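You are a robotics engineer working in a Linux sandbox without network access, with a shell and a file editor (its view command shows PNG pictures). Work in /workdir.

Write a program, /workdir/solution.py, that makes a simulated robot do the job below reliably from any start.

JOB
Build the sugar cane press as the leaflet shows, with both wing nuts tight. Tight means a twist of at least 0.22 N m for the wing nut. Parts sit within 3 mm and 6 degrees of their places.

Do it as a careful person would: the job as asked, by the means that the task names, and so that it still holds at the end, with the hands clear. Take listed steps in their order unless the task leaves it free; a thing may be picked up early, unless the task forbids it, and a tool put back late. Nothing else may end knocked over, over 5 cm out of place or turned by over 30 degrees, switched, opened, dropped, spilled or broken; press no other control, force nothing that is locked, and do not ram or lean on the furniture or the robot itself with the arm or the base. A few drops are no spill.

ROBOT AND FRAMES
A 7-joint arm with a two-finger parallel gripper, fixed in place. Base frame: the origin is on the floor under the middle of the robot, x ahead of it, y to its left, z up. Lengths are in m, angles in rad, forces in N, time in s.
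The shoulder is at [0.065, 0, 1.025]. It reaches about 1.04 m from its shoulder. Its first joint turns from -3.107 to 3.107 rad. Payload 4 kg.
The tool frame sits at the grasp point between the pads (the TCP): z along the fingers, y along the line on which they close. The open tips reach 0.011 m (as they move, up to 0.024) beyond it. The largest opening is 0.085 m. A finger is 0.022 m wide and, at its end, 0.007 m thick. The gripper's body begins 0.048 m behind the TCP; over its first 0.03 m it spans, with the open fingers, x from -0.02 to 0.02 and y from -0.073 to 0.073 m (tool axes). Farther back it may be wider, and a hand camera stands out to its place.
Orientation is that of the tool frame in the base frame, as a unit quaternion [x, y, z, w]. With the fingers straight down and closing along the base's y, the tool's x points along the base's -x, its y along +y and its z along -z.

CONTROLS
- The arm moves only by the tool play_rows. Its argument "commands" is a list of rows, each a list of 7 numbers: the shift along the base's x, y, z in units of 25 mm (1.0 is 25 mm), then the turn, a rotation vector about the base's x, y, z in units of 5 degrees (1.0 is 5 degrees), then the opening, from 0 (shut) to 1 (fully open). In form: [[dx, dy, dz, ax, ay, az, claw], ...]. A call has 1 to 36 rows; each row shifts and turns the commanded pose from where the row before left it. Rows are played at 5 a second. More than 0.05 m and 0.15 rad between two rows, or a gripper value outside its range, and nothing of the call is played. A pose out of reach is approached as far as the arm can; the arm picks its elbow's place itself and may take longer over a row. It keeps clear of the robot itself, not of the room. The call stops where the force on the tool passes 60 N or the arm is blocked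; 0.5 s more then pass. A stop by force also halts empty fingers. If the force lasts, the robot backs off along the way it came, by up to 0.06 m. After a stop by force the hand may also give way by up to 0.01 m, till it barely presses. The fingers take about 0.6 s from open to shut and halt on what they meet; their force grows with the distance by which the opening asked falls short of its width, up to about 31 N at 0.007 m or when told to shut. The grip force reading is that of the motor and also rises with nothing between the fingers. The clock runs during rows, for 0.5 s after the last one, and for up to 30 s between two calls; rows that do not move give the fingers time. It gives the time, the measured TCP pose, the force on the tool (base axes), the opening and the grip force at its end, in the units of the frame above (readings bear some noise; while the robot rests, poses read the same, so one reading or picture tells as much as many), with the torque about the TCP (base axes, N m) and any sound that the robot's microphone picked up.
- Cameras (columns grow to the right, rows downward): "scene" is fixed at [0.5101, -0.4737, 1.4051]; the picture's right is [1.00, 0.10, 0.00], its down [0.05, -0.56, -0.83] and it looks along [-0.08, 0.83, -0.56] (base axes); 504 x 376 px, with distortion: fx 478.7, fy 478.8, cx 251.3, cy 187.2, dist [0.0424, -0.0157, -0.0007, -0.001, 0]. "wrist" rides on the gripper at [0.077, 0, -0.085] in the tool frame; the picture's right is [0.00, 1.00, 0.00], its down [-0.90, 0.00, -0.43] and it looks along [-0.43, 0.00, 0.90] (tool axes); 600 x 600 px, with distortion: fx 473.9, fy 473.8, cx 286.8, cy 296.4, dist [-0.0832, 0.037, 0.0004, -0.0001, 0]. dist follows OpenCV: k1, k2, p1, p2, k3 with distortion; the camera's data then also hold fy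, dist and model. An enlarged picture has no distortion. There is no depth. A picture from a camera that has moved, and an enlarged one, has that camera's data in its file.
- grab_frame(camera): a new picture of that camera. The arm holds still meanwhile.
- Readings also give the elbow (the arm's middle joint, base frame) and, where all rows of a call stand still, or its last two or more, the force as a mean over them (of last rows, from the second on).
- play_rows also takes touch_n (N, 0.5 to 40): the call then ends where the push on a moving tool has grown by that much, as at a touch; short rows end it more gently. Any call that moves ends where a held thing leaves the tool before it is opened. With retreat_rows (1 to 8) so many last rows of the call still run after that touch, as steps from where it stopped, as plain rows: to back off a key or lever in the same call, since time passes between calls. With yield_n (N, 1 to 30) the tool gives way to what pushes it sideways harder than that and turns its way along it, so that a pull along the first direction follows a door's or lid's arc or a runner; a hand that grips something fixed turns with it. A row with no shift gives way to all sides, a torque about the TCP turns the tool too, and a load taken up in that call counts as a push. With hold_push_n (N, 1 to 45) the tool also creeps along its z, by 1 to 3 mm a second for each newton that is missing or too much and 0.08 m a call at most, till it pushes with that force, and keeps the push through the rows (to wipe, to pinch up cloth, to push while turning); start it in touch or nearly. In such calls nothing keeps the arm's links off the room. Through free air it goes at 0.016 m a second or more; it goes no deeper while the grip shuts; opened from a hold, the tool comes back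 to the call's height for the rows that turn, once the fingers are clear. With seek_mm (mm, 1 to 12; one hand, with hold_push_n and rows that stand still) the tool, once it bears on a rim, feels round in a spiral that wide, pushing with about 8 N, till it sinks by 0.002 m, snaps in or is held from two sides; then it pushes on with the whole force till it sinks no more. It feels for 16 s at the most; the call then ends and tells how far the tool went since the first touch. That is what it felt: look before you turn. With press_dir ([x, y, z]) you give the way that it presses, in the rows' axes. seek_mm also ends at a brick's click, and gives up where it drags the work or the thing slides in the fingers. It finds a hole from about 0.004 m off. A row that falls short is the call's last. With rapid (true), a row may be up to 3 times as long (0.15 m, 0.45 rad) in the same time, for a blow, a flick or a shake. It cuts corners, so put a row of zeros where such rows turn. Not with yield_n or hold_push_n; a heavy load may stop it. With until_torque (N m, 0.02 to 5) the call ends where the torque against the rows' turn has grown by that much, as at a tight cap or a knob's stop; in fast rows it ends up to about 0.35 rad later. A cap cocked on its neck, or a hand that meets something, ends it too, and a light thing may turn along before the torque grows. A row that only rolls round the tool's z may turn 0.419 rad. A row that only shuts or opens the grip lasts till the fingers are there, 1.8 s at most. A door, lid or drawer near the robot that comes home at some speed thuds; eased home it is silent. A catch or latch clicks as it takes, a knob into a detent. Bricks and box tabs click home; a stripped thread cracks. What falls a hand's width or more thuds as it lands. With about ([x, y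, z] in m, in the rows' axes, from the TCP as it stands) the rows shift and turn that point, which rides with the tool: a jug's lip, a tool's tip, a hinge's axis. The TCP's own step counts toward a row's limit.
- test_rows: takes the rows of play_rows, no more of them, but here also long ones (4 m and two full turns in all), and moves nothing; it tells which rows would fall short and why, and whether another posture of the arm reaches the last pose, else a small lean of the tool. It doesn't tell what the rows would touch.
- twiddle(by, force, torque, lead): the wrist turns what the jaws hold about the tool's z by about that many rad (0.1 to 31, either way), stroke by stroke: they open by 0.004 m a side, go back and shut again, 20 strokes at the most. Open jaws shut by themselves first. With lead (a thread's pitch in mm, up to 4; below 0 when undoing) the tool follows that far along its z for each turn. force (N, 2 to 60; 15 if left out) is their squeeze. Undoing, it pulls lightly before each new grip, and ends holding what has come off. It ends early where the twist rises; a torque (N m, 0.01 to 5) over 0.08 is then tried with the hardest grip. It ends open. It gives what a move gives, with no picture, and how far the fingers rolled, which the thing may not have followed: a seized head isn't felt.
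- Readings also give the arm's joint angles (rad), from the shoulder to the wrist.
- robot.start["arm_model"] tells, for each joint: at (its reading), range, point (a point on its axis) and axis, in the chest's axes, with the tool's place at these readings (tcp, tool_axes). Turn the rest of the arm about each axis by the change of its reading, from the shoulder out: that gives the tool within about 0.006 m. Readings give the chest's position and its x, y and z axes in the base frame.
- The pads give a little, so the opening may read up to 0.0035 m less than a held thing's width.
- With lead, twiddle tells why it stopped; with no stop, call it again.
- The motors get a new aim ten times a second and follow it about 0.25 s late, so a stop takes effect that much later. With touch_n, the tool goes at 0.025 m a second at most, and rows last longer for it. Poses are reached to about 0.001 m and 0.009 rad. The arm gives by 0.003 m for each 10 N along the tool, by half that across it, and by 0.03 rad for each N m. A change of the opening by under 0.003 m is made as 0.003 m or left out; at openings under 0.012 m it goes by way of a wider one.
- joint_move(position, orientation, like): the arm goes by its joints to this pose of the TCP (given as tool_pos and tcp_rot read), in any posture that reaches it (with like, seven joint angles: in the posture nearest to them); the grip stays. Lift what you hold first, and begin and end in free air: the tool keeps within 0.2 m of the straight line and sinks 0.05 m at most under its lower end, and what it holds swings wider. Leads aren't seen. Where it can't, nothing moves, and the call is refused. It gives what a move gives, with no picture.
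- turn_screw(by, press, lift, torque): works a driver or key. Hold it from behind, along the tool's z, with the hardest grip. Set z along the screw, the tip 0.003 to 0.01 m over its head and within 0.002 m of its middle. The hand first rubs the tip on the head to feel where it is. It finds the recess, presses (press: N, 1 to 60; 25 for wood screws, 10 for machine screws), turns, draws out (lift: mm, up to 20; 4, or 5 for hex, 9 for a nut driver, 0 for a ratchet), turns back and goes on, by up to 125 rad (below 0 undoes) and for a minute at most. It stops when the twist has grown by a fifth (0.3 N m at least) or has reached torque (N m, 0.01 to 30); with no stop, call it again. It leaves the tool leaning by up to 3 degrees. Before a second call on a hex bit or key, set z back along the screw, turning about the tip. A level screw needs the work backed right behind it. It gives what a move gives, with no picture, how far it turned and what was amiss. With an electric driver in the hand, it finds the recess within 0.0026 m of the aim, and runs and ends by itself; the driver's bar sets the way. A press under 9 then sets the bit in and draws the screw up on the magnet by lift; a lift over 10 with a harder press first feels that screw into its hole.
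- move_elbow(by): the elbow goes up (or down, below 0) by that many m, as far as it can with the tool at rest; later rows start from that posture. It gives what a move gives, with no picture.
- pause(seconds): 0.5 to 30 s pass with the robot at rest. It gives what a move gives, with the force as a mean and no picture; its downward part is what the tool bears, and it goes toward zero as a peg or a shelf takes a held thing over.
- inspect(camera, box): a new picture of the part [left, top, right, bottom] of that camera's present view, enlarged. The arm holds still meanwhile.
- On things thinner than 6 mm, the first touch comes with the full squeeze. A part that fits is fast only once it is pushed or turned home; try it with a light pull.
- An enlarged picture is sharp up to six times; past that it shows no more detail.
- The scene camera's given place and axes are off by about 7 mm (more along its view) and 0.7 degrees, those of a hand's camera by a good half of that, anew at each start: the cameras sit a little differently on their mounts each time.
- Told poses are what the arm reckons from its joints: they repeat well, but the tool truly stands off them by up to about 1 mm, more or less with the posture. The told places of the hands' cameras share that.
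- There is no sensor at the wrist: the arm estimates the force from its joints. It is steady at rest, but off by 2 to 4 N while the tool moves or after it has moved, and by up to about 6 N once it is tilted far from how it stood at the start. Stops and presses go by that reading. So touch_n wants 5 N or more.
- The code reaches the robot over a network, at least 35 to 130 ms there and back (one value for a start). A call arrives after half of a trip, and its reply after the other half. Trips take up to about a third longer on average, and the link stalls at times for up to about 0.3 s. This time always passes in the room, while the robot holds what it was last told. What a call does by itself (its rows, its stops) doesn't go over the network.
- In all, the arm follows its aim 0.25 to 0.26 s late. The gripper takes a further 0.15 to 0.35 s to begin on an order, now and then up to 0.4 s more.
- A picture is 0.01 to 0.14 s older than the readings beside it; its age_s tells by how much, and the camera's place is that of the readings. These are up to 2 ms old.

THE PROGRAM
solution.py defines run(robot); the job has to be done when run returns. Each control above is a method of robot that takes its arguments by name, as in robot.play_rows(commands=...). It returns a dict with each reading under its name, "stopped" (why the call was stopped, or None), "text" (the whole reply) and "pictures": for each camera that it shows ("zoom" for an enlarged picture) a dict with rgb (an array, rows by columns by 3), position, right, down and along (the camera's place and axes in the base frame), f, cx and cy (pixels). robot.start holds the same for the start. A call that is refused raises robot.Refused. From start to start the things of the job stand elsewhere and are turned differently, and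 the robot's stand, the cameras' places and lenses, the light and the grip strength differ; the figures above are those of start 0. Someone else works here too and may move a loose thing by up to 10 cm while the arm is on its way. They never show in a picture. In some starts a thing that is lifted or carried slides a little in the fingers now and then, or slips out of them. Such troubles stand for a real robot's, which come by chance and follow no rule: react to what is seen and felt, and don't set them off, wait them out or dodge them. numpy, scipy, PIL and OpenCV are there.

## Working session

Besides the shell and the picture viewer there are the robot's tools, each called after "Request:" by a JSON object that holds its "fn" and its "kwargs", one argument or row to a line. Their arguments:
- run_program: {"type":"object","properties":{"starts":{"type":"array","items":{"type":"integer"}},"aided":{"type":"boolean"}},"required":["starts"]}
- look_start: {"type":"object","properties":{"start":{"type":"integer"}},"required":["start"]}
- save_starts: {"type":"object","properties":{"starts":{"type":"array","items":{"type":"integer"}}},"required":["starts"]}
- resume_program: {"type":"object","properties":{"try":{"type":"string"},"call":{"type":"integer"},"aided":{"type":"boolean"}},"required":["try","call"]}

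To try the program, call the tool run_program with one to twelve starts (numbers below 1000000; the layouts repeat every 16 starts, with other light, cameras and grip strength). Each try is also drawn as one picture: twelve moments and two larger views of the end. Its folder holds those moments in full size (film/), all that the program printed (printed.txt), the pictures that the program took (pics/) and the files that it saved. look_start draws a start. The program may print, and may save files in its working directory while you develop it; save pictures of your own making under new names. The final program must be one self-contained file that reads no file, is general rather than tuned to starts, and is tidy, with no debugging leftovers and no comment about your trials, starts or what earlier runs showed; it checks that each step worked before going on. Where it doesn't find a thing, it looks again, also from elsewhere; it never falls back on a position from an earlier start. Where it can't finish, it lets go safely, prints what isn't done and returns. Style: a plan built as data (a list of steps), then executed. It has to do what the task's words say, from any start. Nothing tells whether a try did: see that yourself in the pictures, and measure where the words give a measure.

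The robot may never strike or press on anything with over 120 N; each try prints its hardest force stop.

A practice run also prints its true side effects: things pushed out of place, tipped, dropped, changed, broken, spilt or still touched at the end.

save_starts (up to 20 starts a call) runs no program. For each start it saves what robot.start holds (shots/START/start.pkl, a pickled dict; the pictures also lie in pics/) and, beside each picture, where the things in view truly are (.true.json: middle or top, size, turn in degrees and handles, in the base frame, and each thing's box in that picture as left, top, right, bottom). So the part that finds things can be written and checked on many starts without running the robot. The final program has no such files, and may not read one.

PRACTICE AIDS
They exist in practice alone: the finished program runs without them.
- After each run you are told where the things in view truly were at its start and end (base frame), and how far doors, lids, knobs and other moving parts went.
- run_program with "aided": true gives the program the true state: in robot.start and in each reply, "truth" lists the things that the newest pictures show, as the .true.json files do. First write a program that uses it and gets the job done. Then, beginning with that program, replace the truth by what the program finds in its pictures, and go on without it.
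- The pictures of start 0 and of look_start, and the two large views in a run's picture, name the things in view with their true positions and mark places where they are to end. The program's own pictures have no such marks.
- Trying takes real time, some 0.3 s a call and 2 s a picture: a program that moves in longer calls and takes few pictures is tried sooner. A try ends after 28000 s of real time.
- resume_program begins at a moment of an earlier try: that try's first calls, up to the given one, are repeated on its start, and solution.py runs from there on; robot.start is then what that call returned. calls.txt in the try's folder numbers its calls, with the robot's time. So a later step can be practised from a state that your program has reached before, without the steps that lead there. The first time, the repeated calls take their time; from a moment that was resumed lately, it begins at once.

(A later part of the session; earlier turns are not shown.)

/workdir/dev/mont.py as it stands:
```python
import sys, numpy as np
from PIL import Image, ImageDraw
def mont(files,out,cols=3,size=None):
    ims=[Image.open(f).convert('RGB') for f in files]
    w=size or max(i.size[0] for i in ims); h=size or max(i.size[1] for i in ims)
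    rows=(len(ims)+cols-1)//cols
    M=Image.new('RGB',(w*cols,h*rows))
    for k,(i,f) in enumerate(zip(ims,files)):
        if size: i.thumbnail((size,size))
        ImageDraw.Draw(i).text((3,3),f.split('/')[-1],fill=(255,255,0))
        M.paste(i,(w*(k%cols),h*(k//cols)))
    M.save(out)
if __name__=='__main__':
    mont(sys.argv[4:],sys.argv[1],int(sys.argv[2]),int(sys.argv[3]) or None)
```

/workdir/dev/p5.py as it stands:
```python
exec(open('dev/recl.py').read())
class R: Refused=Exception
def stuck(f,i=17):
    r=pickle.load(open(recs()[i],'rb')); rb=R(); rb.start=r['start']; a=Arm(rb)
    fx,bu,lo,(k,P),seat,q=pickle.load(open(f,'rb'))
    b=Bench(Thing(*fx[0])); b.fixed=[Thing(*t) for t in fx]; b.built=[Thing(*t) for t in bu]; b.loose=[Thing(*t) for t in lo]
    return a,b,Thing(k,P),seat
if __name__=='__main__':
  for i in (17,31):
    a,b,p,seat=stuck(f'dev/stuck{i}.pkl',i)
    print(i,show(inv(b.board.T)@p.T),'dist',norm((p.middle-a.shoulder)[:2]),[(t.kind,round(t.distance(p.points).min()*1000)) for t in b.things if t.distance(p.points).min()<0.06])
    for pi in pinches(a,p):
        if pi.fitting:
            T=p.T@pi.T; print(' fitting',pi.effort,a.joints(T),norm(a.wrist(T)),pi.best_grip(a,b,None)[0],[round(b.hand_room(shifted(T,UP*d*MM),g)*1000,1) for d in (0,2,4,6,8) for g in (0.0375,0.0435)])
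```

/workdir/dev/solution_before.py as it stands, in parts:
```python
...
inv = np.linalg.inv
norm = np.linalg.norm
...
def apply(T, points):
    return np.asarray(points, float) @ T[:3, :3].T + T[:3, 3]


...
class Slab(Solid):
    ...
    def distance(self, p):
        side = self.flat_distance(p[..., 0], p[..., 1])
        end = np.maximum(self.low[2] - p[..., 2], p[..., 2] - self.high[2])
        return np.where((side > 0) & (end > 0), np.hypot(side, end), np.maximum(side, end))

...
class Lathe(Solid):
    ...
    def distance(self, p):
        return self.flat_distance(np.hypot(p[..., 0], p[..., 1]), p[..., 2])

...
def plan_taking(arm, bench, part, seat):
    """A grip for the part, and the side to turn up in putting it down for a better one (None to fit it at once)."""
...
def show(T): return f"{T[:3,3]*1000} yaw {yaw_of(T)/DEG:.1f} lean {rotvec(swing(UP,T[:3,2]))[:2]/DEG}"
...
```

```bash
cd /workdir && grep -n -B8 -A8 "SHORT \[  1. " runs/041_start47/printed.txt | cut -c1-330; grep -n -B10 -A3 "met something" runs/041_start47/printed.txt runs/041_start37/printed.txt | cut -c25-260
```

```text
70-[238s c242]    track_base base 0.60 shift [-0.3  0.   0. ] turn [-0.  0. -0.]
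71-[244s c244]    guarded9 free left [-0.3  0.2  4.2] F [-1.2 -0.5 -2.2]
72-[247s c248]    placed roller 0.49 fill 0.96 shown 1.00
73-[247s c248]    in place: [-0.3 -0.3  0. ] yaw 91.7 lean [0.1 0.1]
74-[247s c248] == fit the right roller
75-[255s c259]   study roller score 0.48 moved 0.7 tilt 91 [-236.6  -74.9   21.7] yaw -84.3 lean [ -5.1 -90.7]
76-[255s c259]   plan w41.0 play 6.0 lean 46 up 0 1.0s
77-[262s c260]    call play_rows stop:  F [ 2.2 -0.2  2.8] gap 52.7 q3 0.42 ['out of reach, approached as far as the arm can: row 11 (row 11: joint 6 at its end (1 is at the shoulder); short by 0.031 m and 0.035 rad)']
78:[262s c260]    SHORT [  1.   -1.5 122.3] [1.9 1.1 0.4 0.6 0.1 2.  0.8]
79-[262s c261]    pick roller 0.60 shift [-0.8  1.5  0. ] turn [ 0.2  0.2 -0.1]
80-[266s c263]    guarded8 free left [-0.2  0.3 -0.4] F [1. 2. 2.]
81-[271s c267]    load 0.21/0.34 gap 41.2 shift [-1.1  0.5 -1.2] turn [ 0.2  0.7 -0.3]
82-[275s c269]    load 0.44/0.43 gap 41.2 shift [0.2 0.1 0.2] turn [ 0.1 -0.1 -0.2]
83-[279s c272]    guarded6 free left [ 1.3 -1.   1.5] F [ 0.6 -2.3 -2.9]
84-[282s c275]   put [-310.  -53.    0.] yaw -54.7 lean [-0.  0.]
85-[289s c284]   study roller score 0.50 moved 0.8 tilt 0 [-310.2  -53.9    0. ] yaw -54.6 lean [-0.1  0.3]
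86-[289s c284]   plan w9.6 play 6.0 lean 0 up None 0.5s
.txt-93-[306s c298]    track_base base 0.61 shift [-0.1  0.1 -0. ] turn [ 0. -0.  0.]
.txt-94-[312s c301]    guarded9 free left [-0.5 -1.2  3.4] F [ 0.6  2.2 -4.5]
.txt-95-[316s c305]    placed roller 0.48 fill 0.97 shown 0.99
.txt-96-[316s c305]    in place: [ 1.  -0.7  0. ] yaw 178.6 lean [ 0.1 -0.5]
.txt-97-[316s c305] == fit the top plate
.txt-98-[329s c330]   study plate score 0.59 moved 1.7 tilt 1 [270.1 115.1   9.5] yaw -0.5 lean [ 0.8 -0.1]
.txt-99-[329s c330]   plan w68.0 play 6.0 lean 1 up None 0.0s
.txt-100-[334s c332]    pick plate 0.65 shift [ 0.1 -0.1 -0. ] turn [-0.9  0.1 -0. ]
.txt-101-[335s c333]    SHORT [-1.6 -0.1 -1.7] [ 0.5  0.9  0.2  1.2 -0.2  1.  -1.1]
.txt-102-[337s c335]    guarded8 free left [ 2.1 -1.6  1.4] F [-0.4  0.2  0.3]
.txt:103:To fit the top plate: the fingers met something beside the plate.
.txt-104-[337s c335] !! recover
.txt-105-[346s c342]    placed plate 0.12 fill 0.19 shown 0.93
.txt-106-[346s c342]    in place: None

.txt-322-[1255s c948]    sight_built roller 0.48 shift [-0.  -0.1  0. ] turn [ 0.  -0.  -3.9]
.txt-323-[1260s c951]    guarded9 free left [-0.5  0.5 -1. ] F [0.5 1.1 0.3]
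.txt-324-[1266s c955]    guarded9 free left [ 0.5 -0.   3. ] F [-2.3  2.8  0.2]
.txt-325-[1270s c959]    placed gear 0.80 fill 0.84 shown 0.88
.txt-326-[1270s c959]    in place: [0.8 1.1 0. ] yaw 0.4 lean [ 0.1 -0. ]
.txt-327-[1270s c959] == fit the turning bar
.txt-328-[1277s c966]   study bar score 0.64 moved 0.5 tilt 0 [  -0.3 -115.5    1.7] yaw 179.9 lean [-0.1  0.2]
.txt-329-[1277s c966]   plan w18.0 play 6.0 lean 0 up None 0.1s
.txt-330-[1280s c968]    pick bar 0.73 shift [-0.6  0.2  0. ] turn [-0.4 -0.5  0.1]
.txt-331-[1285s c971]    guarded8 free left [-2.2  1.1 -1.8] F [0.1 0.9 0.7]
.txt:332:To fit the turning bar: the fingers met something beside the bar.
.txt-333-[1285s c971] !! recover
.txt-334-[1295s c979]    in place: None
.txt-335-[1312s c992] survey {'bar': 1}
```

```bash
cd /workdir && for s in 35 40 39; do grep -B9 "nut is not in the fingers" runs/041_start$s/printed.txt | cut -c1-200; echo; done; grep -B7 "bar is not in the fingers" runs/041_start3[78]/printed.txt | cut -c29-220
```

```text
[430s c430]    sight_built roller 0.48 shift [0.4 0.5 0. ] turn [-0.  -0.  -0.5]
[439s c432]    guarded9 free left [-0.4 -1.   2.7] F [-0.7  2.   1. ]
[442s c436]    placed bush 0.73 fill 0.95 shown 0.23
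[442s c436]    in place: [-0.9 -1.2  0. ] yaw -119.9 lean [-0.6  0.1]
[442s c436] == put on the left wing nut
[448s c442]   study nut score 0.53 moved 0.9 tilt 90 [ 95.3 163.9   8.5] yaw 100.7 lean [12.6 89.2]
[448s c442]   plan w11.9 play 6.0 lean 8 up 35 4.5s
[454s c444]    pick nut 0.60 shift [-0.4  0.1  0. ] turn [-0.4 -0.3  0.2]
[457s c446]    guarded8 free left [0.2 0.4 0.6] F [0.8 0.3 0.2]
To put on the left wing nut: the nut is not in the fingers.

[574s c498]    sight_built roller 0.45 shift [-0.1 -0.1  0. ] turn [ 0.   0.  -2.9]
[584s c501]    guarded9 free left [0.4 0.4 3.2] F [-0.3  1.1 -2.2]
[587s c505]    placed bush 0.71 fill 0.95 shown 0.23
[587s c505]    in place: [0.7 0.1 0. ] yaw 90.0 lean [-0.7  0.4]
[587s c505] == put on the left wing nut
[595s c513]   study nut score 0.58 moved 0.7 tilt 91 [300.5 -32.4   8.7] yaw 175.3 lean [-83.4  36.3]
[595s c513]   plan w11.9 play 6.0 lean 8 up 35 7.4s
[602s c515]    pick nut 0.64 shift [-0.8 -0.   0. ] turn [-1.8  0.   0.1]
[605s c517]    guarded8 free left [ 0.4 -0.4  0.6] F [-1.   0.9 -1.3]
To put on the left wing nut: the nut is not in the fingers.
[607s c518] !! recover
[618s c526]    in place: None
[622s c530]   scan +nut[304, -22, 9]t90m0.53
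[642s c540] survey {'bar': 1, 'gear': 3, 'nut': 2}
[650s c548]   study nut score 0.59 moved 0.9 tilt 91 [ 201.2 -146.     8.6] yaw -36.1 lean [ 87.  -25.9]
[650s c548]   plan w11.9 play 6.0 lean 8 up 35 3.9s
[655s c550]    pick nut 0.61 shift [ 0.2 -0.4  0. ] turn [-0.7  1.2 -0. ]
[658s c552]    guarded8 free left [ 0.5 -0.3  0.4] F [-1.8  0.4 -0.3]
To put on the left wing nut: the nut is not in the fingers.
--
[759s c626]    track_base base 0.65 shift [ 0.3 -0.1 -0. ] turn [-0. -0. -0.]
[764s c629]    guarded9 free left [ 0.2 -0.2  3.7] F [ 1.4  2.8 -0.4]
[768s c633]    placed nut 0.57 fill 0.63 shown 1.00
[768s c633]    in place: [ 0.2 -0.1  0. ] yaw 0.5 lean [-0.5 -0. ]
[768s c633] == put on the right wing nut
[777s c641]   study nut score 0.54 moved 0.9 tilt 89 [ 201.5 -145.2    8.4] yaw -35.8 lean [ 85.2 -24.9]
[777s c641]   plan w11.9 play 6.0 lean 8 up 35 4.9s
[784s c643]    pick nut 0.61 shift [-0.9  0.3  0. ] turn [-1.2 -0.1  0.1]
[787s c645]    guarded8 free left [-0.5 -0.7  0.3] F [-0.1  1.  -0.2]
To put on the right wing nut: the nut is not in the fingers.

[1090s c1031]    placed nut 0.58 fill 0.59 shown 1.00
[1090s c1031]    in place: [ 0.  -0.5  0. ] yaw -179.6 lean [0.5 0.3]
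[1090s c1031] == put on the right wing nut
[1109s c1059]   study nut score 0.61 moved 0.2 tilt 90 [ 297.4 -162.5    8.4] yaw 43.5 lean [42.5 79. ]
[1109s c1059]   plan w11.9 play 6.0 lean 8 up 35 5.4s
[1117s c1061]    pick nut 0.62 shift [-0.2 -0.3  0. ] turn [-0.   1.1  0.6]
[1120s c1063]    guarded8 free left [-0.6  0.4  0. ] F [-0.9  0.5 -0.9]
[1124s c1067]    load 0.34/0.36 gap 12.1 shift [-0.5  0.  -0.5] turn [-0.1 -0.  -0.8]
[1130s c1068]    call play_rows stop: stopped in row 20: the held thing left the tool; the commanded pose is now the measured on F [-0.7 -2.4  0.6] gap 0.0 q3 0.15 
To put on the right wing nut: the nut is not in the fingers.

-[1295s c979]    in place: None
-[1312s c992] survey {'bar': 1}
-[1326s c1002]   study bar score 0.65 moved 1.2 tilt 0 [  -0.2 -115.7    0.5] yaw 179.9 lean [-0.2  0.1]
-[1326s c1002]   plan w18.0 play 6.0 lean 0 up None 0.0s
-[1330s c1004]    pick bar 0.73 shift [-0.4 -0.2  0. ] turn [-0.5 -0.6  0.1]
-[1333s c1007]    guarded8 free left [-0.5 -0.8  0.1] F [1.  1.4 0.9]
-[1336s c1010]    call play_rows stop: stopped in row 3: the held thing left the tool; the commanded pose is now the measured one F [ 1.4  0.8 -0.5] gap 0.0 q3 -0.03 
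:To fit the turning bar: the bar is not in the fingers.

-[1255s c944]    in place: [0.8 0.9 0. ] yaw -90.2 lean [-0.1  0.1]
-[1255s c944] == fit the turning bar
-[1261s c950]   study bar score 0.63 moved 0.5 tilt 0 [  -0.3 -114.7    0.6] yaw 179.9 lean [-0.3 -0.1]
-[1261s c950]   plan w18.0 play 6.0 lean 0 up None 0.0s
-[1264s c952]    pick bar 0.68 shift [0.1 0.5 0. ] turn [ 0.  -0.3  0.1]
-[1267s c954]    guarded8 free left [-0.5 -0.5 -0.2] F [0.4 2.2 1.5]
-[1269s c956]    call play_rows stop: stopped in row 3: the held thing left the tool; the commanded pose is now the measured one F [-0.5  0.9 -1.6] gap 0.0 q3 -0.19 
:To fit the turning bar: the bar is not in the fingers.
```

```bash
cd /workdir && python3 dev/mont.py pics/m.png 3 520 runs/041_start35/v0444_pick.jpg runs/041_start40/v0515_pick.jpg runs/041_start40/v0550_pick.jpg runs/041_start40/v0643_pick.jpg runs/041_start37/v1004_pick.jpg runs/041_start38/v0952_pick.jpg; sed -n '444,449p' runs/041_start35/calls.txt;  sed -n '515,520p;550,555p' runs/041_start40/calls.txt; grep -h -A4 "plan w11.9" runs/041_start*/printed.txt runs/037*/printed.txt | grep -E "load|^To" | cut -c1-100; grep -h "put \|study nut" runs/041_start40/printed.txt | tail -12
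```

```text
444 454.5 s inspect
445 455.6 s play_rows
446 457.1 s play_rows
447 458.4 s play_rows
448 459.6 s play_rows
449 460.7 s play_rows
515 602.6 s inspect
516 603.7 s play_rows
517 605.3 s play_rows
518 606.7 s play_rows
519 608.0 s play_rows
520 609.2 s play_rows
550 655.5 s inspect
551 656.6 s play_rows
552 658.3 s play_rows
553 659.5 s play_rows
554 661.1 s play_rows
555 662.1 s play_rows
To put on the left wing nut: the nut is not in the fingers.
[588s c535]    load 0.45/0.45 gap 12.0 shift [ 0.2 -0.  -0.3] turn [ 0.4  0.3 -0.7]
[598s c538]    load 0.34/0.34 gap 12.0 shift [-0.1  1.5 -0. ] turn [0.4 0.7 1.2]
[627s c536]    load 0.49/0.54 gap 12.1 shift [-0.3 -0.3 -0.4] turn [ 1.1 -0.2  0. ]
[633s c538]    load 0.39/0.27 gap 12.1 shift [-0.3  0.8  0. ] turn [-0.5 -0.1 -0.4]
[701s c586]    load 0.46/0.49 gap 12.1 shift [-0.1  0.3 -0.3] turn [-0.5  0.  -0.4]
[705s c588]    load 0.43/0.42 gap 12.1 shift [-0.2 -0.9 -0.1] turn [-0.4  0.3 -0.6]
[778s c648]    load 0.50/0.50 gap 12.1 shift [0.2 0.2 0.1] turn [0.5 0.2 0.2]
[784s c650]    load 0.42/0.36 gap 12.1 shift [-0.4  0.5 -0.3] turn [-0.5  0.3 -0.4]
[807s c666]    load 0.47/0.47 gap 12.1 shift [-0.3  0.2 -0.2] turn [-0.6 -0.7  1.8]
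[813s c668]    load 0.59/0.56 gap 12.1 shift [ 0.1 -0.7  0. ] turn [-1.2  0.4 -0.1]
[1124s c1067]    load 0.34/0.36 gap 12.1 shift [-0.5  0.  -0.5] turn [-0.1 -0.  -0.8]
To put on the left wing nut: the nut is not in the fingers.
To put on the left wing nut: the nut is not in the fingers.
[713s c591]    load 0.31/0.44 gap 11.6 shift [ 0.8  0.7 -0.8] turn [-1.3  3.6 -0.3]
[718s c593]    load 0.41/0.41 gap 11.6 shift [-0.5 -0.5 -0.3] turn [ 0.3  0.3 -0.2]
To put on the right wing nut: the nut is not in the fingers.
[844s c692]    load 0.53/0.51 gap 12.0 shift [0.2 0.8 0. ] turn [0.3 0.2 0.4]
[849s c694]    load 0.54/0.58 gap 12.0 shift [0.2 0.3 0.2] turn [ 1.3 -0.2  0.3]
[638s c566]    load 0.41/0.42 gap 12.0 shift [0.3 0.3 0. ] turn [-0.6 -0.8  1.4]
[642s c568]    load 0.40/0.41 gap 12.0 shift [ 0.  -0.7  0.1] turn [-0.5  0.8 -0.4]
[738s c648]    load 0.42/0.47 gap 12.0 shift [ 0.3  0.8 -0. ] turn [-0.4 -0.1  1.7]
[746s c650]    load 0.33/0.44 gap 12.0 shift [ 0.5  0.4 -0.8] turn [-3.3  0.9 -2.7]
[996s c1238]    load 0.52/0.40 gap 12.1 shift [-0.2  0.1 -0.2] turn [ 0.7 -0.2  0.1]
[1000s c1240]    load 0.60/0.52 gap 12.1 shift [ 0.1  0.5 -0. ] turn [ 2.  -0.7  0. ]
[678s c588]    load 0.28/0.22 gap 11.6 shift [-0.   0.8  0.2] turn [ 0.7 -0.1  2.5]
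[682s c590]    load 0.45/0.44 gap 11.6 shift [ 0.3 -0.4 -0.3] turn [-1.3 -0.3 -0.7]
[580s c507]    load 0.60/0.59 gap 11.9 shift [0.2 0.5 0.2] turn [1.  0.3 0.5]
[657s c556]    load 0.54/0.52 gap 11.9 shift [0.7 0.4 0.1] turn [0.3 0.6 1.4]
[667s c559]    load 0.55/0.55 gap 11.9 shift [0.1 0.9 0.1] turn [ 0.5  0.5 -0.7]
[754s c682]    load 0.56 gap 12.1 shift [-0.3  0.4  0.1] turn [ 1.1  0.9 -0.5]
[758s c684]    load 0.62 gap 12.1 shift [ 0.4 -1.3 -0.3] turn [-3.5  2.1 -0.6]
[659s c587]    load 0.49 gap 12.0 shift [ 0.1  0.1 -0. ] turn [ 0.   0.2 -0.5]
[663s c589]    load 0.61 gap 12.0 shift [ 0.8 -0.5 -0.3] turn [-3.   1.7  0.2]
[728s c638]    load 0.56 gap 12.0 shift [0.5 0.3 0.2] turn [-1.  -0.1  0.2]
[731s c640]    load 0.56 gap 12.0 shift [-0.4 -0.5 -0.2] turn [-1.3  0.5 -0. ]
[658s c509]    load 0.50 gap 12.1 shift [-2.2  0.6  3.3] turn [ 4.4 -3.6 -0.7]
[662s c511]    load 0.58 gap 12.1 shift [-0.1 -0.9 -0.2] turn [-1.   0.9  1.1]
[737s c567]    load 0.47 gap 12.1 shift [0.4 0.6 0.1] turn [ 0.2 -0.9  0.2]
[741s c569]    load 0.51 gap 12.1 shift [ 0.4  0.1 -0. ] turn [ 0.2  0.9 -0.1]
[807s c618]    load 0.47 gap 12.1 shift [ 0.1  0.5 -0.1] turn [-0.2  0.1 -0.2]
[812s c620]    load 0.63 gap 12.1 shift [ 0.4 -0.7  0.2] turn [-1.2  1.   0.7]
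[882s c673]    load 0.45 gap 12.1 shift [0.4 0.8 0.4] turn [ 0.1 -0.8  0.4]
[886s c675]    load 0.53 gap 12.1 shift [-0.3 -0.4 -0.4] turn [-0.6  1.7  0.4]
[702s c602]    load 0.51 gap 12.0 shift [-1.3 -1.2  1.3] turn [1.6 0.9 0.7]
[708s c604]    load 0.54 gap 12.0 shift [-0.8  2.4  1.1] turn [-0.1 -0.6  0.4]
[776s c656]    load 0.52 gap 12.0 shift [ 0.2 -0.7  0.3] turn [-0.1  1.  -0.1]
[779s c658]    load 0.52 gap 12.0 shift [ 0.5 -0.9  1. ] turn [-3.8  2.3 -1.8]
[845s c709]    load 0.53 gap 12.0 shift [ 0.2 -0.6  0.3] turn [ 0.8  0.5 -0.2]
[853s c711]    load 0.62 gap 12.0 shift [ 1.4  2.  -0.2] turn [-0.3  1.1  0.2]
To put on the left wing nut: the nut is not in the fingers.
[650s c548]   study nut score 0.59 moved 0.9 tilt 91 [ 201.2 -146.     8.6] yaw -36.1 lean [ 87.  -25.9]
To put on the left wing nut: the nut is not in the fingers.
[700s c583]   study nut score 0.58 moved 0.3 tilt 90 [299.3 -31.9   8.5] yaw 174.6 lean [-81.9  37.6]
[729s c600]   put [390.  19.  -0.] yaw -110.0 lean [-0.  0.]
[741s c615]   study nut score 0.58 moved 0.5 tilt 0 [389.5  18.9   0. ] yaw -103.5 lean [-0.1 -0.1]
[768s c633] == put on the right wing nut
[777s c641]   study nut score 0.54 moved 0.9 tilt 89 [ 201.5 -145.2    8.4] yaw -35.8 lean [ 85.2 -24.9]
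To put on the right wing nut: the nut is not in the fingers.
[832s c684]   study nut score 0.63 moved 1.1 tilt 90 [ 199.6 -147.     8.5] yaw -32.3 lean [ 87.6 -21.7]
[859s c701]   put [390.   1.  -0.] yaw -110.0 lean [-0.  0.]
[872s c710]   study nut score 0.58 moved 1.8 tilt 1 [391.4   2.    0.1] yaw -109.4 lean [0.6 0.5]
```

View /workdir/pics/m.png

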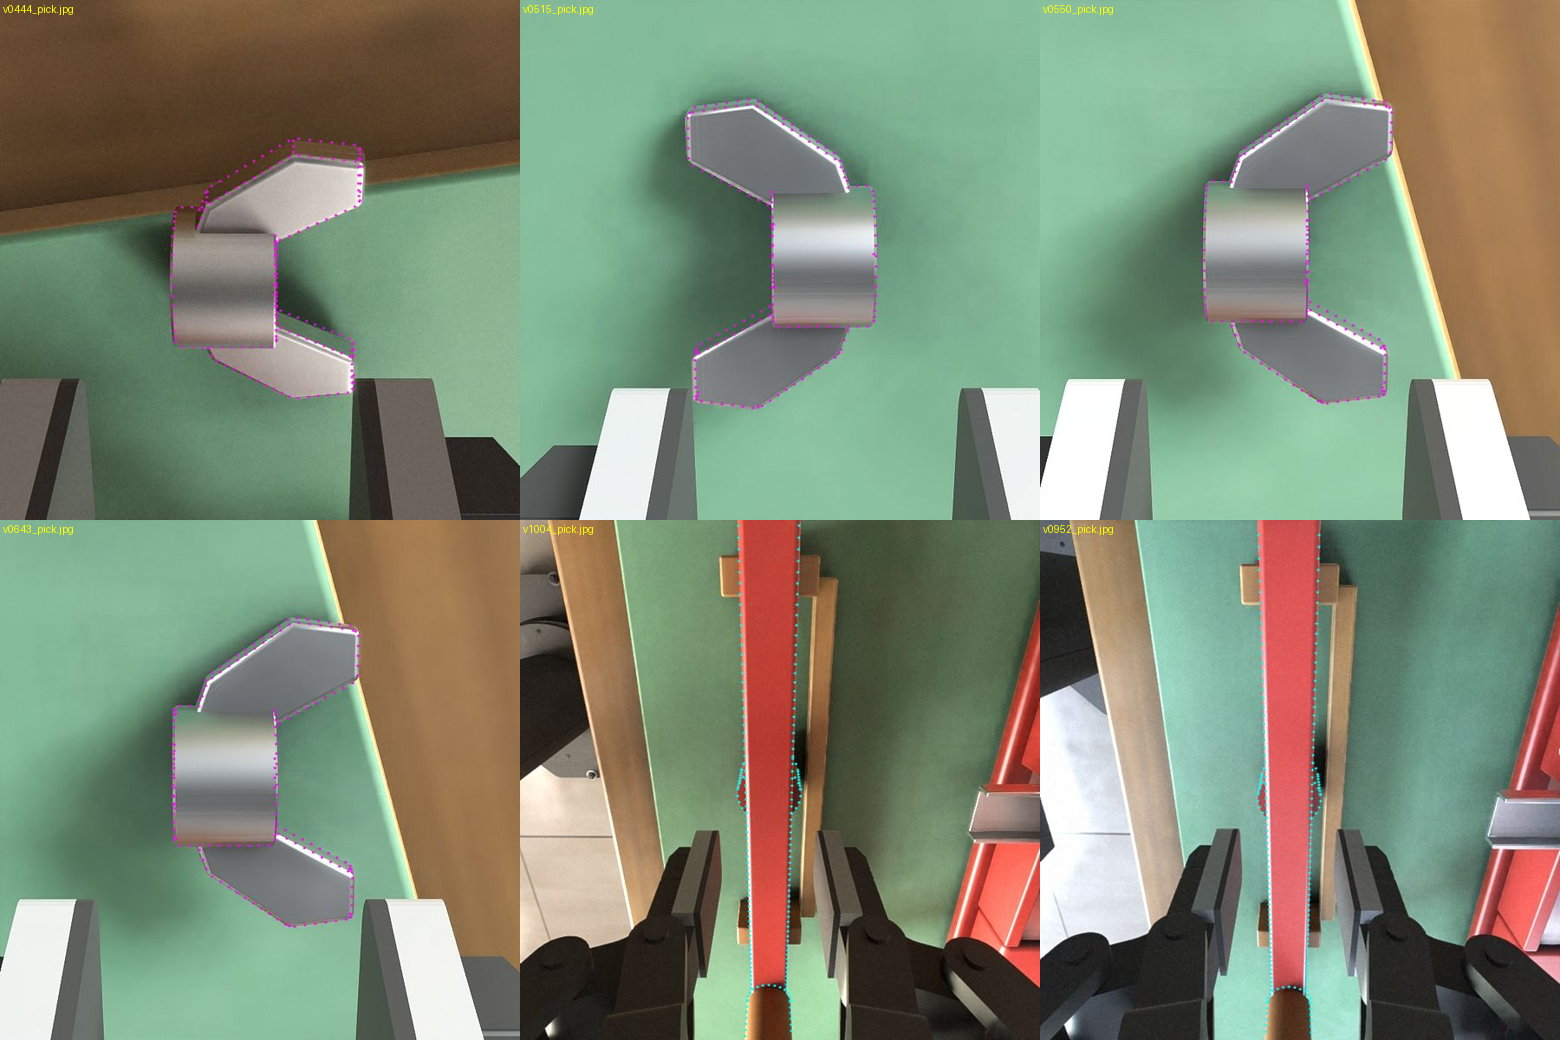

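```bash
cd /workdir && ls runs/041_start38/stuck*; grep -B4 -A8 "no way to take" runs/041_start38/printed.txt | cut -c1-200; cat > dev/p6.py <<'E'
exec(open('dev/p5.py').read().split("if __name__")[0])
for f in sys.argv[1:]:
    a,b,p,seat=stuck(f); B=inv(b.board.T)
    print(f,show(B@p.T),[(t.kind,np.round(apply(B,t.middle)*1000).astype(int).tolist(),round(t.distance(p.points).min()*1000)) for t in b.things if t.distance(p.points).min()<0.05])
    b.loose=[t for t in b.loose if norm(t.middle-p.middle)>0.015]+[p]
    t0=time.time(); r=plan_taking(a,b,p,seat); print(r and (r[0].width,r[0].play,r[1]),time.time()-t0)
E
export OMP_NUM_THREADS=1 OPENBLAS_NUM_THREADS=1; python3 dev/p6.py runs/041_start38/stuck*.pkl runs/041_start44/stuck1294.pkl
```

```text
runs/041_start38/stuck485.pkl
[569s c474]    in place: [0.6 0.8 0. ] yaw -14.6 lean [-0.8 -0. ]
[569s c474] == put on the left wing nut
[571s c481]   scan +nut[-55, 247, 7]t92m0.26 +nut[-51, 270, -4]t92m0.31 +nut[-58, 226, 7]t91m0.33 +nut[12, 147, 10]t89m0.31
[577s c485]   study nut score 0.57 moved 3.0 tilt 90 [ 23.1 151.    8.4] yaw -74.2 lean [ 51.5 -73.5]
To put on the left wing nut: there is no way to take the nut.
[577s c485] !! recover
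[601s c492]    placed nut 0.11 fill 0.15 shown 1.00
[601s c492]    in place: None
[606s c501]   scan -nut[-55, 247, 7]t92m0.26 -nut[-51, 270, -4]t92m0.31 -nut[-58, 226, 7]t91m0.33 +nut[-38, 381, 9]t126m0.22
[620s c508]   scan -nut[-38, 381, 9]t126m0.22
[631s c524]   scan +nut[-52, 282, 6]t89m0.23 +nut[-56, 244, 7]t92m0.27 +nut[-52, 268, -3]t90m0.30 +nut[-58, 226, 7]t90m0.33
[638s c528]   study nut score 0.58 moved 2.8 tilt 90 [ 22.2 151.5   8.4] yaw -73.7 lean [ 52.1 -73.2]
[638s c528] survey {'bar': 1, 'gear': 3, 'nut': 7}
runs/041_start38/stuck485.pkl [ 23.1  150.98   8.44] yaw -74.2 lean [ 51.55 -73.52] [('board', [0, 0, -6], 0), ('base', [0, 36, 68], 17), ('nut', [12, 147, 10], -2)]
(np.float64(0.0119), 0.006, array([-0.2581,  0.5122,  0.8192])) 4.646029710769653
runs/041_start44/stuck1294.pkl [192.87  63.54   8.44] yaw -45.3 lean [ 80.31 -38.62] [('board', [0, 0, -6], 0), ('holders', [67, -1, 10], 35), ('base', [8, 57, 68], 24), ('gear', [201, -22, 6], 37), ('nut', [186, 55, 8], -2), ('nut', [186, 55, 8], -1), ('nut', [189, 53, 9], -1), ('nut', [188, 53, 8], -1), ('nut', [188, 53, 8], -1)]
(np.float64(0.0119), 0.006, array([-0.046 ,  0.5717,  0.8192])) 3.5600476264953613
```

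```bash
cd /workdir && python3 dev/mont.py pics/m.png 3 520 runs/041_start38/v0481_scan.jpg runs/041_start38/v0501_scan.jpg runs/041_start38/v0524_scan.jpg $(ls runs/041_start43/v1861_scan.jpg) runs/041_start43/v0422_scan.jpg runs/041_start44/v0603_scan.jpg; head -3 runs/041_start38/printed.txt | cut -c1-250
```

```text
[31s c7]   scan +plate[276, 118, 18]t0m0.68 +bar[5, -111, 41]t0m0.65
[54s c20] bearings base [495.8 -32.7 757.2] yaw -89.3 lean [0. 0.] cam [ 0.6 -1.6  2.5] [ 0.  -1.4 -1.7] front 0.201 leaflet ['[-266.8  233.9  -12. ] yaw -4.4 lean [ 0. -0.]']
[60s c34]   scan +bush[-273, -153, 10]t1m0.67 +bush[-381, -48, 10]t0m0.70 +bush[-387, 42, 10]t1m0.67 +bush[-278, 166, 10]t2m0.49 +bush[-334, 96, 10]t1m0.69 +roller[-184, 114, 64]t0m0.38 +roller[-289, 38, 64]t0m0.36 +roller[-422, 122, 64]t1m0.26
```

View /workdir/pics/m.png

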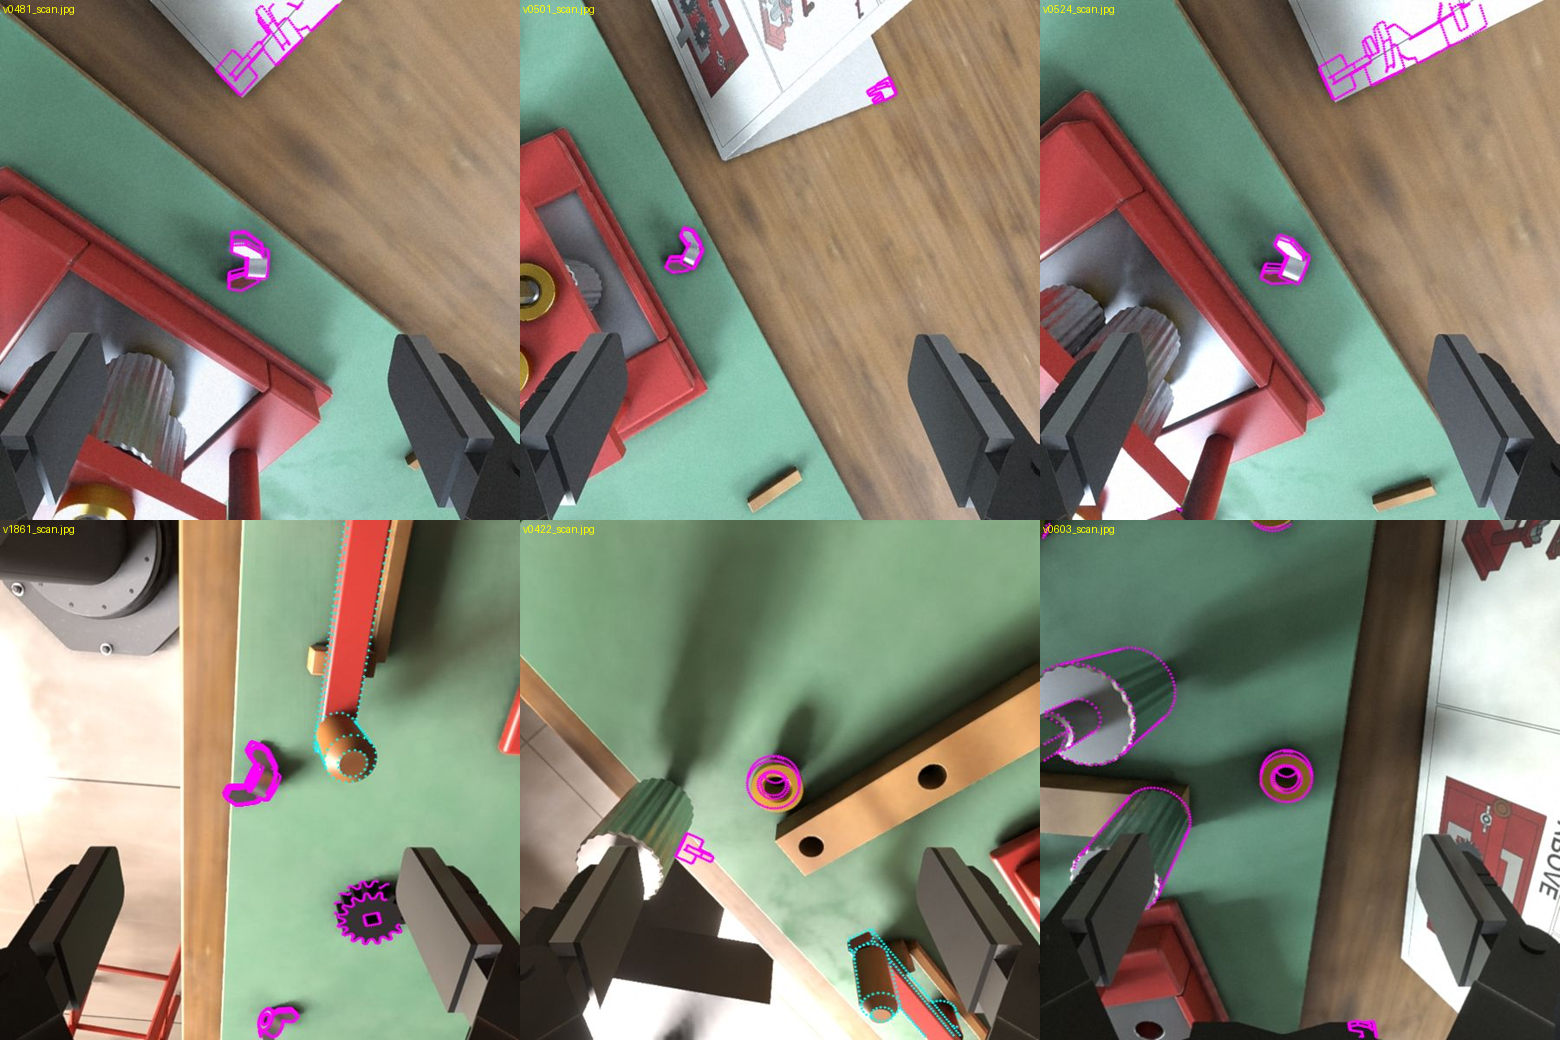

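```bash
cd /workdir && for s in 35 39 45 46; do grep -A22 "== fit the turning bar" runs/041_start$s/printed.txt | cut -c1-170 | grep -E "load|SEEK|guarded|place|scan|To "; echo; done; grep -B12 -A12 "SEEK \[-3.2" runs/041_start45/printed.txt | cut -c1-170
```

```text
[1062s c823]    guarded8 free left [-0.2  0.5  0.8] F [0.8 0.3 0.3]
[1065s c827]    load 0.23/0.29 gap 18.1 shift [-0.2  0.6  0.4] turn [-1.7  1.5  0.5]
[1068s c829]    load 0.27/0.17 gap 18.1 shift [ 0.  -0.4  0.1] turn [ 0.4 -0.5 -0.2]
[1073s c833]    guarded9 free left [ 0.1 -0.1 -0.8] F [0.8 1.2 0.2]
[1077s c837]    guarded9 free left [-0.   0.1  2.9] F [0.9 1.3 1.7]
[1080s c841]    placed bar 0.72 fill 0.72 shown 0.59
[1080s c841]    in place: [-0.2  0.6  0. ] yaw -179.7 lean [ 0.5 -0.4]

[1782s c1583]    guarded8 free left [0.2 0.1 0.1] F [ 0.3 -0.4 -1.4]
[1785s c1587]    load 0.28/0.36 gap 18.0 shift [0.3 1.  0.2] turn [ 2.9 -3.1 -0.1]
[1789s c1589]    load 0.30/0.34 gap 18.0 shift [ 0.5 -0.2  0. ] turn [ 0.6 -4.7 -0.3]
[1794s c1593]    guarded9 free left [ 0.2  0.5 13.9] F [ 0.  -0.4  0.1]
[1798s c1594]    SEEK [ -0.6  -2.3 -15.8]
[1802s c1597]    guarded9 free left [-0.   0.3  5.9] F [ 0.8 -0.5 -3.1]
[1806s c1601]    placed bar 0.72 fill 0.94 shown 0.67
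[1806s c1601]    in place: [-1.5 -0.1  0. ] yaw 179.4 lean [ 0.3 -0.1]

[1155s c897]    guarded8 free left [-0.2 -0.2  0.5] F [ 1.4 -1.  -1.1]
[1159s c901]    load 0.21/0.21 gap 18.1 shift [0. 0. 0.] turn [-0.5  0.5 -0.6]
[1163s c903]    load 0.15/0.20 gap 18.1 shift [0.5 0.7 0.4] turn [ 0.3 -3.6  0.3]
[1168s c907]    guarded9 free left [-0.1  0.   0.4] F [ 2.  -1.2 -3.7]
[1172s c911]    guarded9 free left [ 0.1 -0.1  3.2] F [ 0.2 -1.4 -0.7]
[1176s c915]    placed bar 0.74 fill 0.72 shown 0.59
[1176s c915]    in place: [ 1.2 -0.8  0. ] yaw -0.5 lean [0.2 1. ]

To fit the turning bar: no bar is in sight.
[1117s c838]    in place: None
[1121s c840]   scan +bar[2, -116, 31]t0m0.54
[1156s c868]    guarded8 free left [ 0.2 -0.4 -0.7] F [1.8 0.2 2. ]
[1159s c872]    load 0.28/0.27 gap 17.8 shift [-0.1  0.9  0.3] turn [-0.4 -0.6 -0. ]
[1162s c874]    load 0.26/0.26 gap 17.8 shift [-0.  -0.1  0.3] turn [ 0.1 -0.5 -0.1]
[1166s c878]    guarded9 free left [ 0.4  0.1 -0.2] F [ 2.4 -0.6 -0.2]
[1170s c881]    guarded9 free left [-0.5 -0.2  3.2] F [ 3.3  0.8 -0.7]
[1173s c885]    placed bar 0.72 fill 0.68 shown 0.58
[1173s c885]    in place: [-0.4 -1.4  0. ] yaw -179.8 lean [-0.6 -0.3]

[283s c269]    in place: [ 0.9 -0.6  0. ] yaw 1.3 lean [ 0.  -0.2]
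[283s c269] == fit the right roller
[293s c285]   study roller score 0.55 moved 0.5 tilt 0 [-322.6   -9.6    0. ] yaw 162.1 lean [0. 0.]
[293s c285]   plan w9.6 play 6.0 lean 0 up None 0.5s
[296s c287]    pick roller 0.52 shift [-0.3  0.5 -0. ] turn [-0.1  0.3 -1. ]
[298s c289]    guarded8 free left [-0.2  0.6  0.2] F [ 0.1 -2.4  0.6]
[302s c293]    load 0.40/0.39 gap 9.7 shift [ 0.2 -0.2 -0.4] turn [-0.  -0.1  0.4]
[306s c295]    load 0.29/0.31 gap 9.7 shift [ 0.3  1.  -0.3] turn [ 0.2 -0.   0.6]
[306s c296]    track_base base 0.57 shift [ 0.2 -0.  -0. ] turn [-0.  0.  0.]
[308s c298]    load 0.23/0.27 gap 9.7 shift [-11.8  -0.6  -4.1] turn [  1.1 -12.9  -0.3]
[308s c299]    track_base base 0.46 shift [ 0.3  0.2 -0. ] turn [-0.  0. -0.]
[313s c301]    guarded9 free left [-0.4 -0.2 14.1] F [ 0.  -0.5 -3.4]
[330s c302]    SEEK [-3.2 -0.2 -2.1]
[332s c303]    guarded9 free left [-1.6  0.7 12.3] F [-1.7 -2.1 -2. ]
[349s c304]    SEEK [-0.1 -3.1 -1.2]
[350s c305]    SHORT [-1.5 -0.5 -3.1] [ 0.5  0.5  0.5  1.7 -0.4  0.8  0.4]
[352s c307]    load 0.23/0.39 gap 9.1 shift [14.5 -0.1  1.8] turn [ 0.2 15.6 -0.7]
[352s c308]    track_base base 0.59 shift [-0.5 -0.5 -0. ] turn [ 0.  -0.   0.2]
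[354s c310]    load 0.23/0.23 gap 9.1 shift [ 0.1 -0.1 -0.1] turn [ 0.  -0.4  0.3]
[354s c311]    track_base base 0.49 shift [ 0.7  0.6 -0. ] turn [ 0.   0.  -0.1]
[360s c313]    guarded9 free left [ 0.7 -0.8  4.7] F [-0.5 -1.9 -2.2]
[364s c317]    placed roller 0.55 fill 0.61 shown 1.00
[364s c317]    in place: [-0.1 -1.1  0. ] yaw 1.6 lean [0. 0.]
[364s c317] == fit the top plate
[370s c343]   scan -nut[284, -181, -3]t94m0.37
```

```bash
cd /workdir && for s in 35 37 38 39 40 42 45 46 47; do echo "== $s"; grep -E " roll |== tighten|== fit the back gear|   nut |left the tool" runs/041_start$s/printed.txt | sed -n '/tighten the left/,/back gear/p' | grep -B5 "==" | grep -v "^--" | cut -c1-150 | grep -v "==" | grep -v "call" | tail -8; done
```

```text
== 35
[784s c638]    roll 3.13 gap 38.0>30.0 F [-1.1 -0.4 -1.1] M [0.12, -0.17, 0.11] q7 -0.91 q3 0.80 gf 0.0
[785s c640]    nut [-0.2  0.2  0.3] yaw 44.4 lean [0. 0.] height 0.3
[794s c644]    roll 0.50 gap 38.0>34.8 F [1.6 0.4 0.5] M [-0.53, 0.14, 0.06] q7 -0.90 q3 0.31 gf 15.0
[795s c646]    nut [-0.1  0.1  0.7] yaw 29.4 lean [0. 0.] height 0.9
[931s c716]    roll 3.14 gap 38.0>30.0 F [-0.6  2.2 -2. ] M [-0.33, -0.08, -0.02] q7 -0.66 q3 0.52 gf 0.1
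[932s c718]    nut [-0.6  0.2  0.2] yaw 49.0 lean [0. 0.] height 0.2
[941s c722]    roll 0.50 gap 38.0>35.9 F [ 0.9 -2.5  0.3] M [-0.04, 0.09, 0.03] q7 -0.62 q3 -0.09 gf 17.5
[942s c724]    nut [-0.2 -0.   0.4] yaw 26.2 lean [0. 0.] height 0.5
== 37
[962s c753]    nut [ 0.1 -0.2 -0.4] yaw 33.0 lean [0. 0.] height -0.4
[975s c757]    roll 0.50 gap 38.1>35.3 F [0.8 1.7 0. ] M [-0.34, 0.22, 0.02] q7 1.39 q3 -0.93 gf 21.5
[976s c759]    nut [-0.1 -0.3 -0.1] yaw 28.5 lean [0. 0.] height -0.1
[1110s c825]    roll 3.12 gap 38.1>38.1 F [ 0.  -3.4 -0.9] M [-0.12, -0.33, 0.06] q7 -0.67 q3 1.07 gf 38.9
[1121s c830]    roll 3.14 gap 38.1>38.1 F [-0.4  0.2  0.5] M [0.03, 0.0, -0.01] q7 -0.15 q3 0.35 gf 38.9
[1122s c832]    nut [-0.1 -0.  -0.3] yaw 0.3 lean [0. 0.] height -0.3
[1130s c836]    roll 0.50 gap 38.1>37.2 F [-0.5 -0.2 -0.2] M [0.02, -0.15, 0.15] q7 -0.59 q3 0.47 gf 33.8
[1132s c838]    nut [ 0.1  0.1 -0.3] yaw 18.9 lean [0. 0.] height -0.3
== 38
[988s c769]    roll 3.12 gap 38.1>26.4 F [-1.4 -4.1  1. ] M [-0.57, 0.23, 0.05] q7 -0.65 q3 0.72 gf 4.6
[990s c771]    nut [-0.2 -0.2 -0. ] yaw 43.3 lean [0. 0.] height -0.0
[998s c775]    roll 0.50 gap 38.1>36.7 F [ 1.8  0.2 -0.9] M [0.05, 0.09, 0.1] q7 -0.63 q3 0.23 gf 17.3
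[999s c777]    nut [ 0.1  0.2 -0.4] yaw 19.6 lean [0. 0.] height -0.4
[1133s c848]    roll 3.13 gap 38.1>23.1 F [0.8 0.7 0.7] M [-0.28, 0.1, 0.0] q7 -0.62 q3 0.71 gf 0.1
[1134s c850]    nut [ 0.2  0.2 -0.2] yaw 60.7 lean [0. 0.] height -0.2
[1143s c854]    roll 0.50 gap 38.1>35.5 F [-0.1 -2.   1.6] M [-0.3, 0.02, -0.06] q7 -0.47 q3 -0.05 gf 19.8
[1144s c856]    nut [-0.4 -0.1 -0.2] yaw 26.6 lean [0. 0.] height -0.2
== 39
[1427s c1299]    roll 3.14 gap 37.6>26.0 F [ 0.7 -0.4  0.7] M [0.06, 0.04, 0.15] q7 1.02 q3 -0.56 gf 0.1
[1428s c1301]    nut [-0.1  0.3  0.1] yaw 63.7 lean [0. 0.] height 0.2
[1439s c1305]    roll 0.50 gap 38.1>35.2 F [-0.5 -0.4 -0.4] M [0.02, -0.09, -0.03] q7 -0.61 q3 1.09 gf 15.3
[1440s c1307]    nut [-0.4 -0.  -0.2] yaw 28.4 lean [0. 0.] height -0.2
[1576s c1378]    roll 3.14 gap 38.1>22.9 F [-0.4  1.3  0. ] M [-0.23, -0.14, 0.12] q7 -0.83 q3 0.63 gf 0.2
[1577s c1380]    nut [-0.1  0.2  0.1] yaw 53.3 lean [0. 0.] height 0.1
[1586s c1384]    roll 0.50 gap 38.1>36.1 F [-0.4 -0.1  1.6] M [-0.03, -0.11, 0.1] q7 -0.74 q3 0.00 gf 17.4
[1587s c1386]    nut [-0.1  0.  -0. ] yaw 26.3 lean [0. 0.] height 0.0
== 40
[1036s c798]    nut [-0.1  0.2 -0.4] yaw -1.0 lean [0. 0.] height -0.4
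[1044s c802]    roll 0.50 gap 38.0>36.8 F [-0.1  4.5 -2.2] M [-0.46, -0.15, 0.05] q7 -0.68 q3 0.55 gf 31.5
[1045s c804]    nut [ 0.4 -0.1 -0. ] yaw 21.2 lean [0. 0.] height -0.0
[1169s c870]    roll 3.14 gap 38.0>38.0 F [-1.3  0.   1.6] M [-0.01, -0.17, 0.08] q7 -0.75 q3 0.77 gf 37.3
[1179s c875]    roll 3.13 gap 38.0>38.0 F [-1.3  0.4  0.3] M [-0.31, -0.03, -0.29] q7 -0.17 q3 0.37 gf 34.9
[1180s c877]    nut [ 0.6 -0.  -0.5] yaw 12.6 lean [0. 0.] height -0.5
[1189s c881]    roll 0.50 gap 38.0>36.0 F [ 0.8  3.8 -1.5] M [-0.37, -0.04, 0.0] q7 -0.44 q3 0.44 gf 36.5
[1191s c883]    nut [ 0.3 -0.1 -0.3] yaw 24.3 lean [0. 0.] height -0.3
== 42
[926s c753]    nut [-0.4  0.1  0. ] yaw 33.0 lean [0. 0.] height 0.0
[938s c757]    roll 0.50 gap 38.0>35.2 F [1.8 3.8 0.5] M [-0.19, 0.02, -0.14] q7 1.39 q3 -0.97 gf 18.5
[939s c759]    nut [ 0.3  0.1 -0.4] yaw 28.6 lean [0. 0.] height -0.4
[1069s c824]    roll 3.14 gap 38.0>38.0 F [-4.6  0.2  0.8] M [0.35, -0.42, 0.02] q7 -0.81 q3 0.79 gf 35.0
[1078s c829]    roll 3.14 gap 38.0>38.0 F [-2.4  2.4  0.8] M [-0.16, -0.13, -0.08] q7 -0.36 q3 0.34 gf 34.5
[1080s c831]    nut [-0.   0.1 -0.3] yaw 10.2 lean [0. 0.] height -0.3
[1089s c835]    roll 0.50 gap 38.0>36.1 F [-1.4  2.8  1.9] M [-0.11, -0.28, 0.08] q7 -0.64 q3 0.41 gf 21.9
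[1090s c837]    nut [-0.3  0.1 -0.2] yaw 24.4 lean [0. 0.] height -0.2
== 45
[858s c693]    roll 3.14 gap 38.0>38.0 F [ 0.6 -1.1 -1.1] M [0.11, 0.11, -0.16] q7 0.55 q3 -0.53 gf 37.3
[859s c695]    nut [-0.   0.3 -0. ] yaw 4.2 lean [0. 0.] height 0.2
[868s c699]    roll 0.50 gap 38.0>36.5 F [-2.4  0.8 -1.4] M [0.26, 0.28, -0.05] q7 0.19 q3 -0.42 gf 21.3
[869s c701]    nut [ 0.2  0.3 -0.1] yaw 21.9 lean [0. 0.] height 0.0
[1016s c783]    roll 2.32 gap 37.2>30.8 F [ 1.6 -2.  -2.6] M [0.26, 0.33, 0.13] q7 -0.14 q3 0.17 gf 0.1
[1017s c785]    nut [-0.1  0.1  0.1] yaw 62.7 lean [0. 0.] height 0.1
[1026s c789]    roll 0.50 gap 38.0>34.8 F [-0.2  0.7 -1.3] M [0.29, 0.26, -0.04] q7 0.08 q3 -0.58 gf 18.2
[1028s c791]    nut [-0.   0.2 -0. ] yaw 29.0 lean [0. 0.] height -0.0
== 46
[846s c660]    nut [-0.   0.4  0.1] yaw 33.3 lean [0. 0.] height 0.1
[855s c664]    roll 0.50 gap 38.1>35.3 F [1.8 0.4 1.5] M [-0.15, 0.22, -0.14] q7 -0.74 q3 0.38 gf 16.5
[856s c666]    nut [-0.2 -0.1 -0.4] yaw 28.0 lean [0. 0.] height -0.4
[989s c731]    roll 3.14 gap 38.1>38.1 F [ 3.3 -3.1 -0.6] M [-0.1, 0.38, 0.0] q7 -0.75 q3 0.64 gf 30.9
[999s c736]    roll 3.14 gap 38.1>38.1 F [2.8 0.6 0.7] M [-0.17, 0.34, -0.33] q7 0.21 q3 0.36 gf 30.6
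[1000s c738]    nut [ 0.   0.  -0.3] yaw 0.4 lean [0. 0.] height -0.3
[1009s c742]    roll 0.50 gap 38.1>35.7 F [ 2.6 -0.9 -1. ] M [0.06, 0.4, -0.22] q7 -0.21 q3 0.48 gf 17.5
[1010s c744]    nut [ 0.  -0.  -0.1] yaw 26.8 lean [0. 0.] height -0.1
== 47
[848s c741]    roll 3.14 gap 38.0>33.6 F [ 0.3 -0.3  0.8] M [0.23, 0.06, -0.02] q7 -0.92 q3 0.78 gf 2.5
[850s c743]    nut [0.6 0.1 0.7] yaw 43.4 lean [0. 0.] height 0.7
[858s c747]    roll 0.50 gap 38.0>36.3 F [1.3 0.  0.9] M [-0.02, 0.32, -0.08] q7 -0.92 q3 0.29 gf 18.1
[860s c749]    nut [-0.1  0.1 -0.4] yaw 21.9 lean [0. 0.] height 0.2
[989s c819]    roll 3.14 gap 38.0>30.0 F [-0.4 -0.5  0.2] M [0.17, -0.06, 0.06] q7 -0.74 q3 0.80 gf 0.4
[990s c821]    nut [-0.7 -0.2  0.9] yaw 47.7 lean [0. 0.] height 0.9
[1000s c825]    roll 0.50 gap 38.0>35.3 F [-1.  -0.8  3.1] M [0.12, 0.04, -0.11] q7 -0.68 q3 0.29 gf 17.7
[1001s c827]    nut [-0.  -0.2 -0.4] yaw 27.3 lean [0. 0.] height 0.4
```

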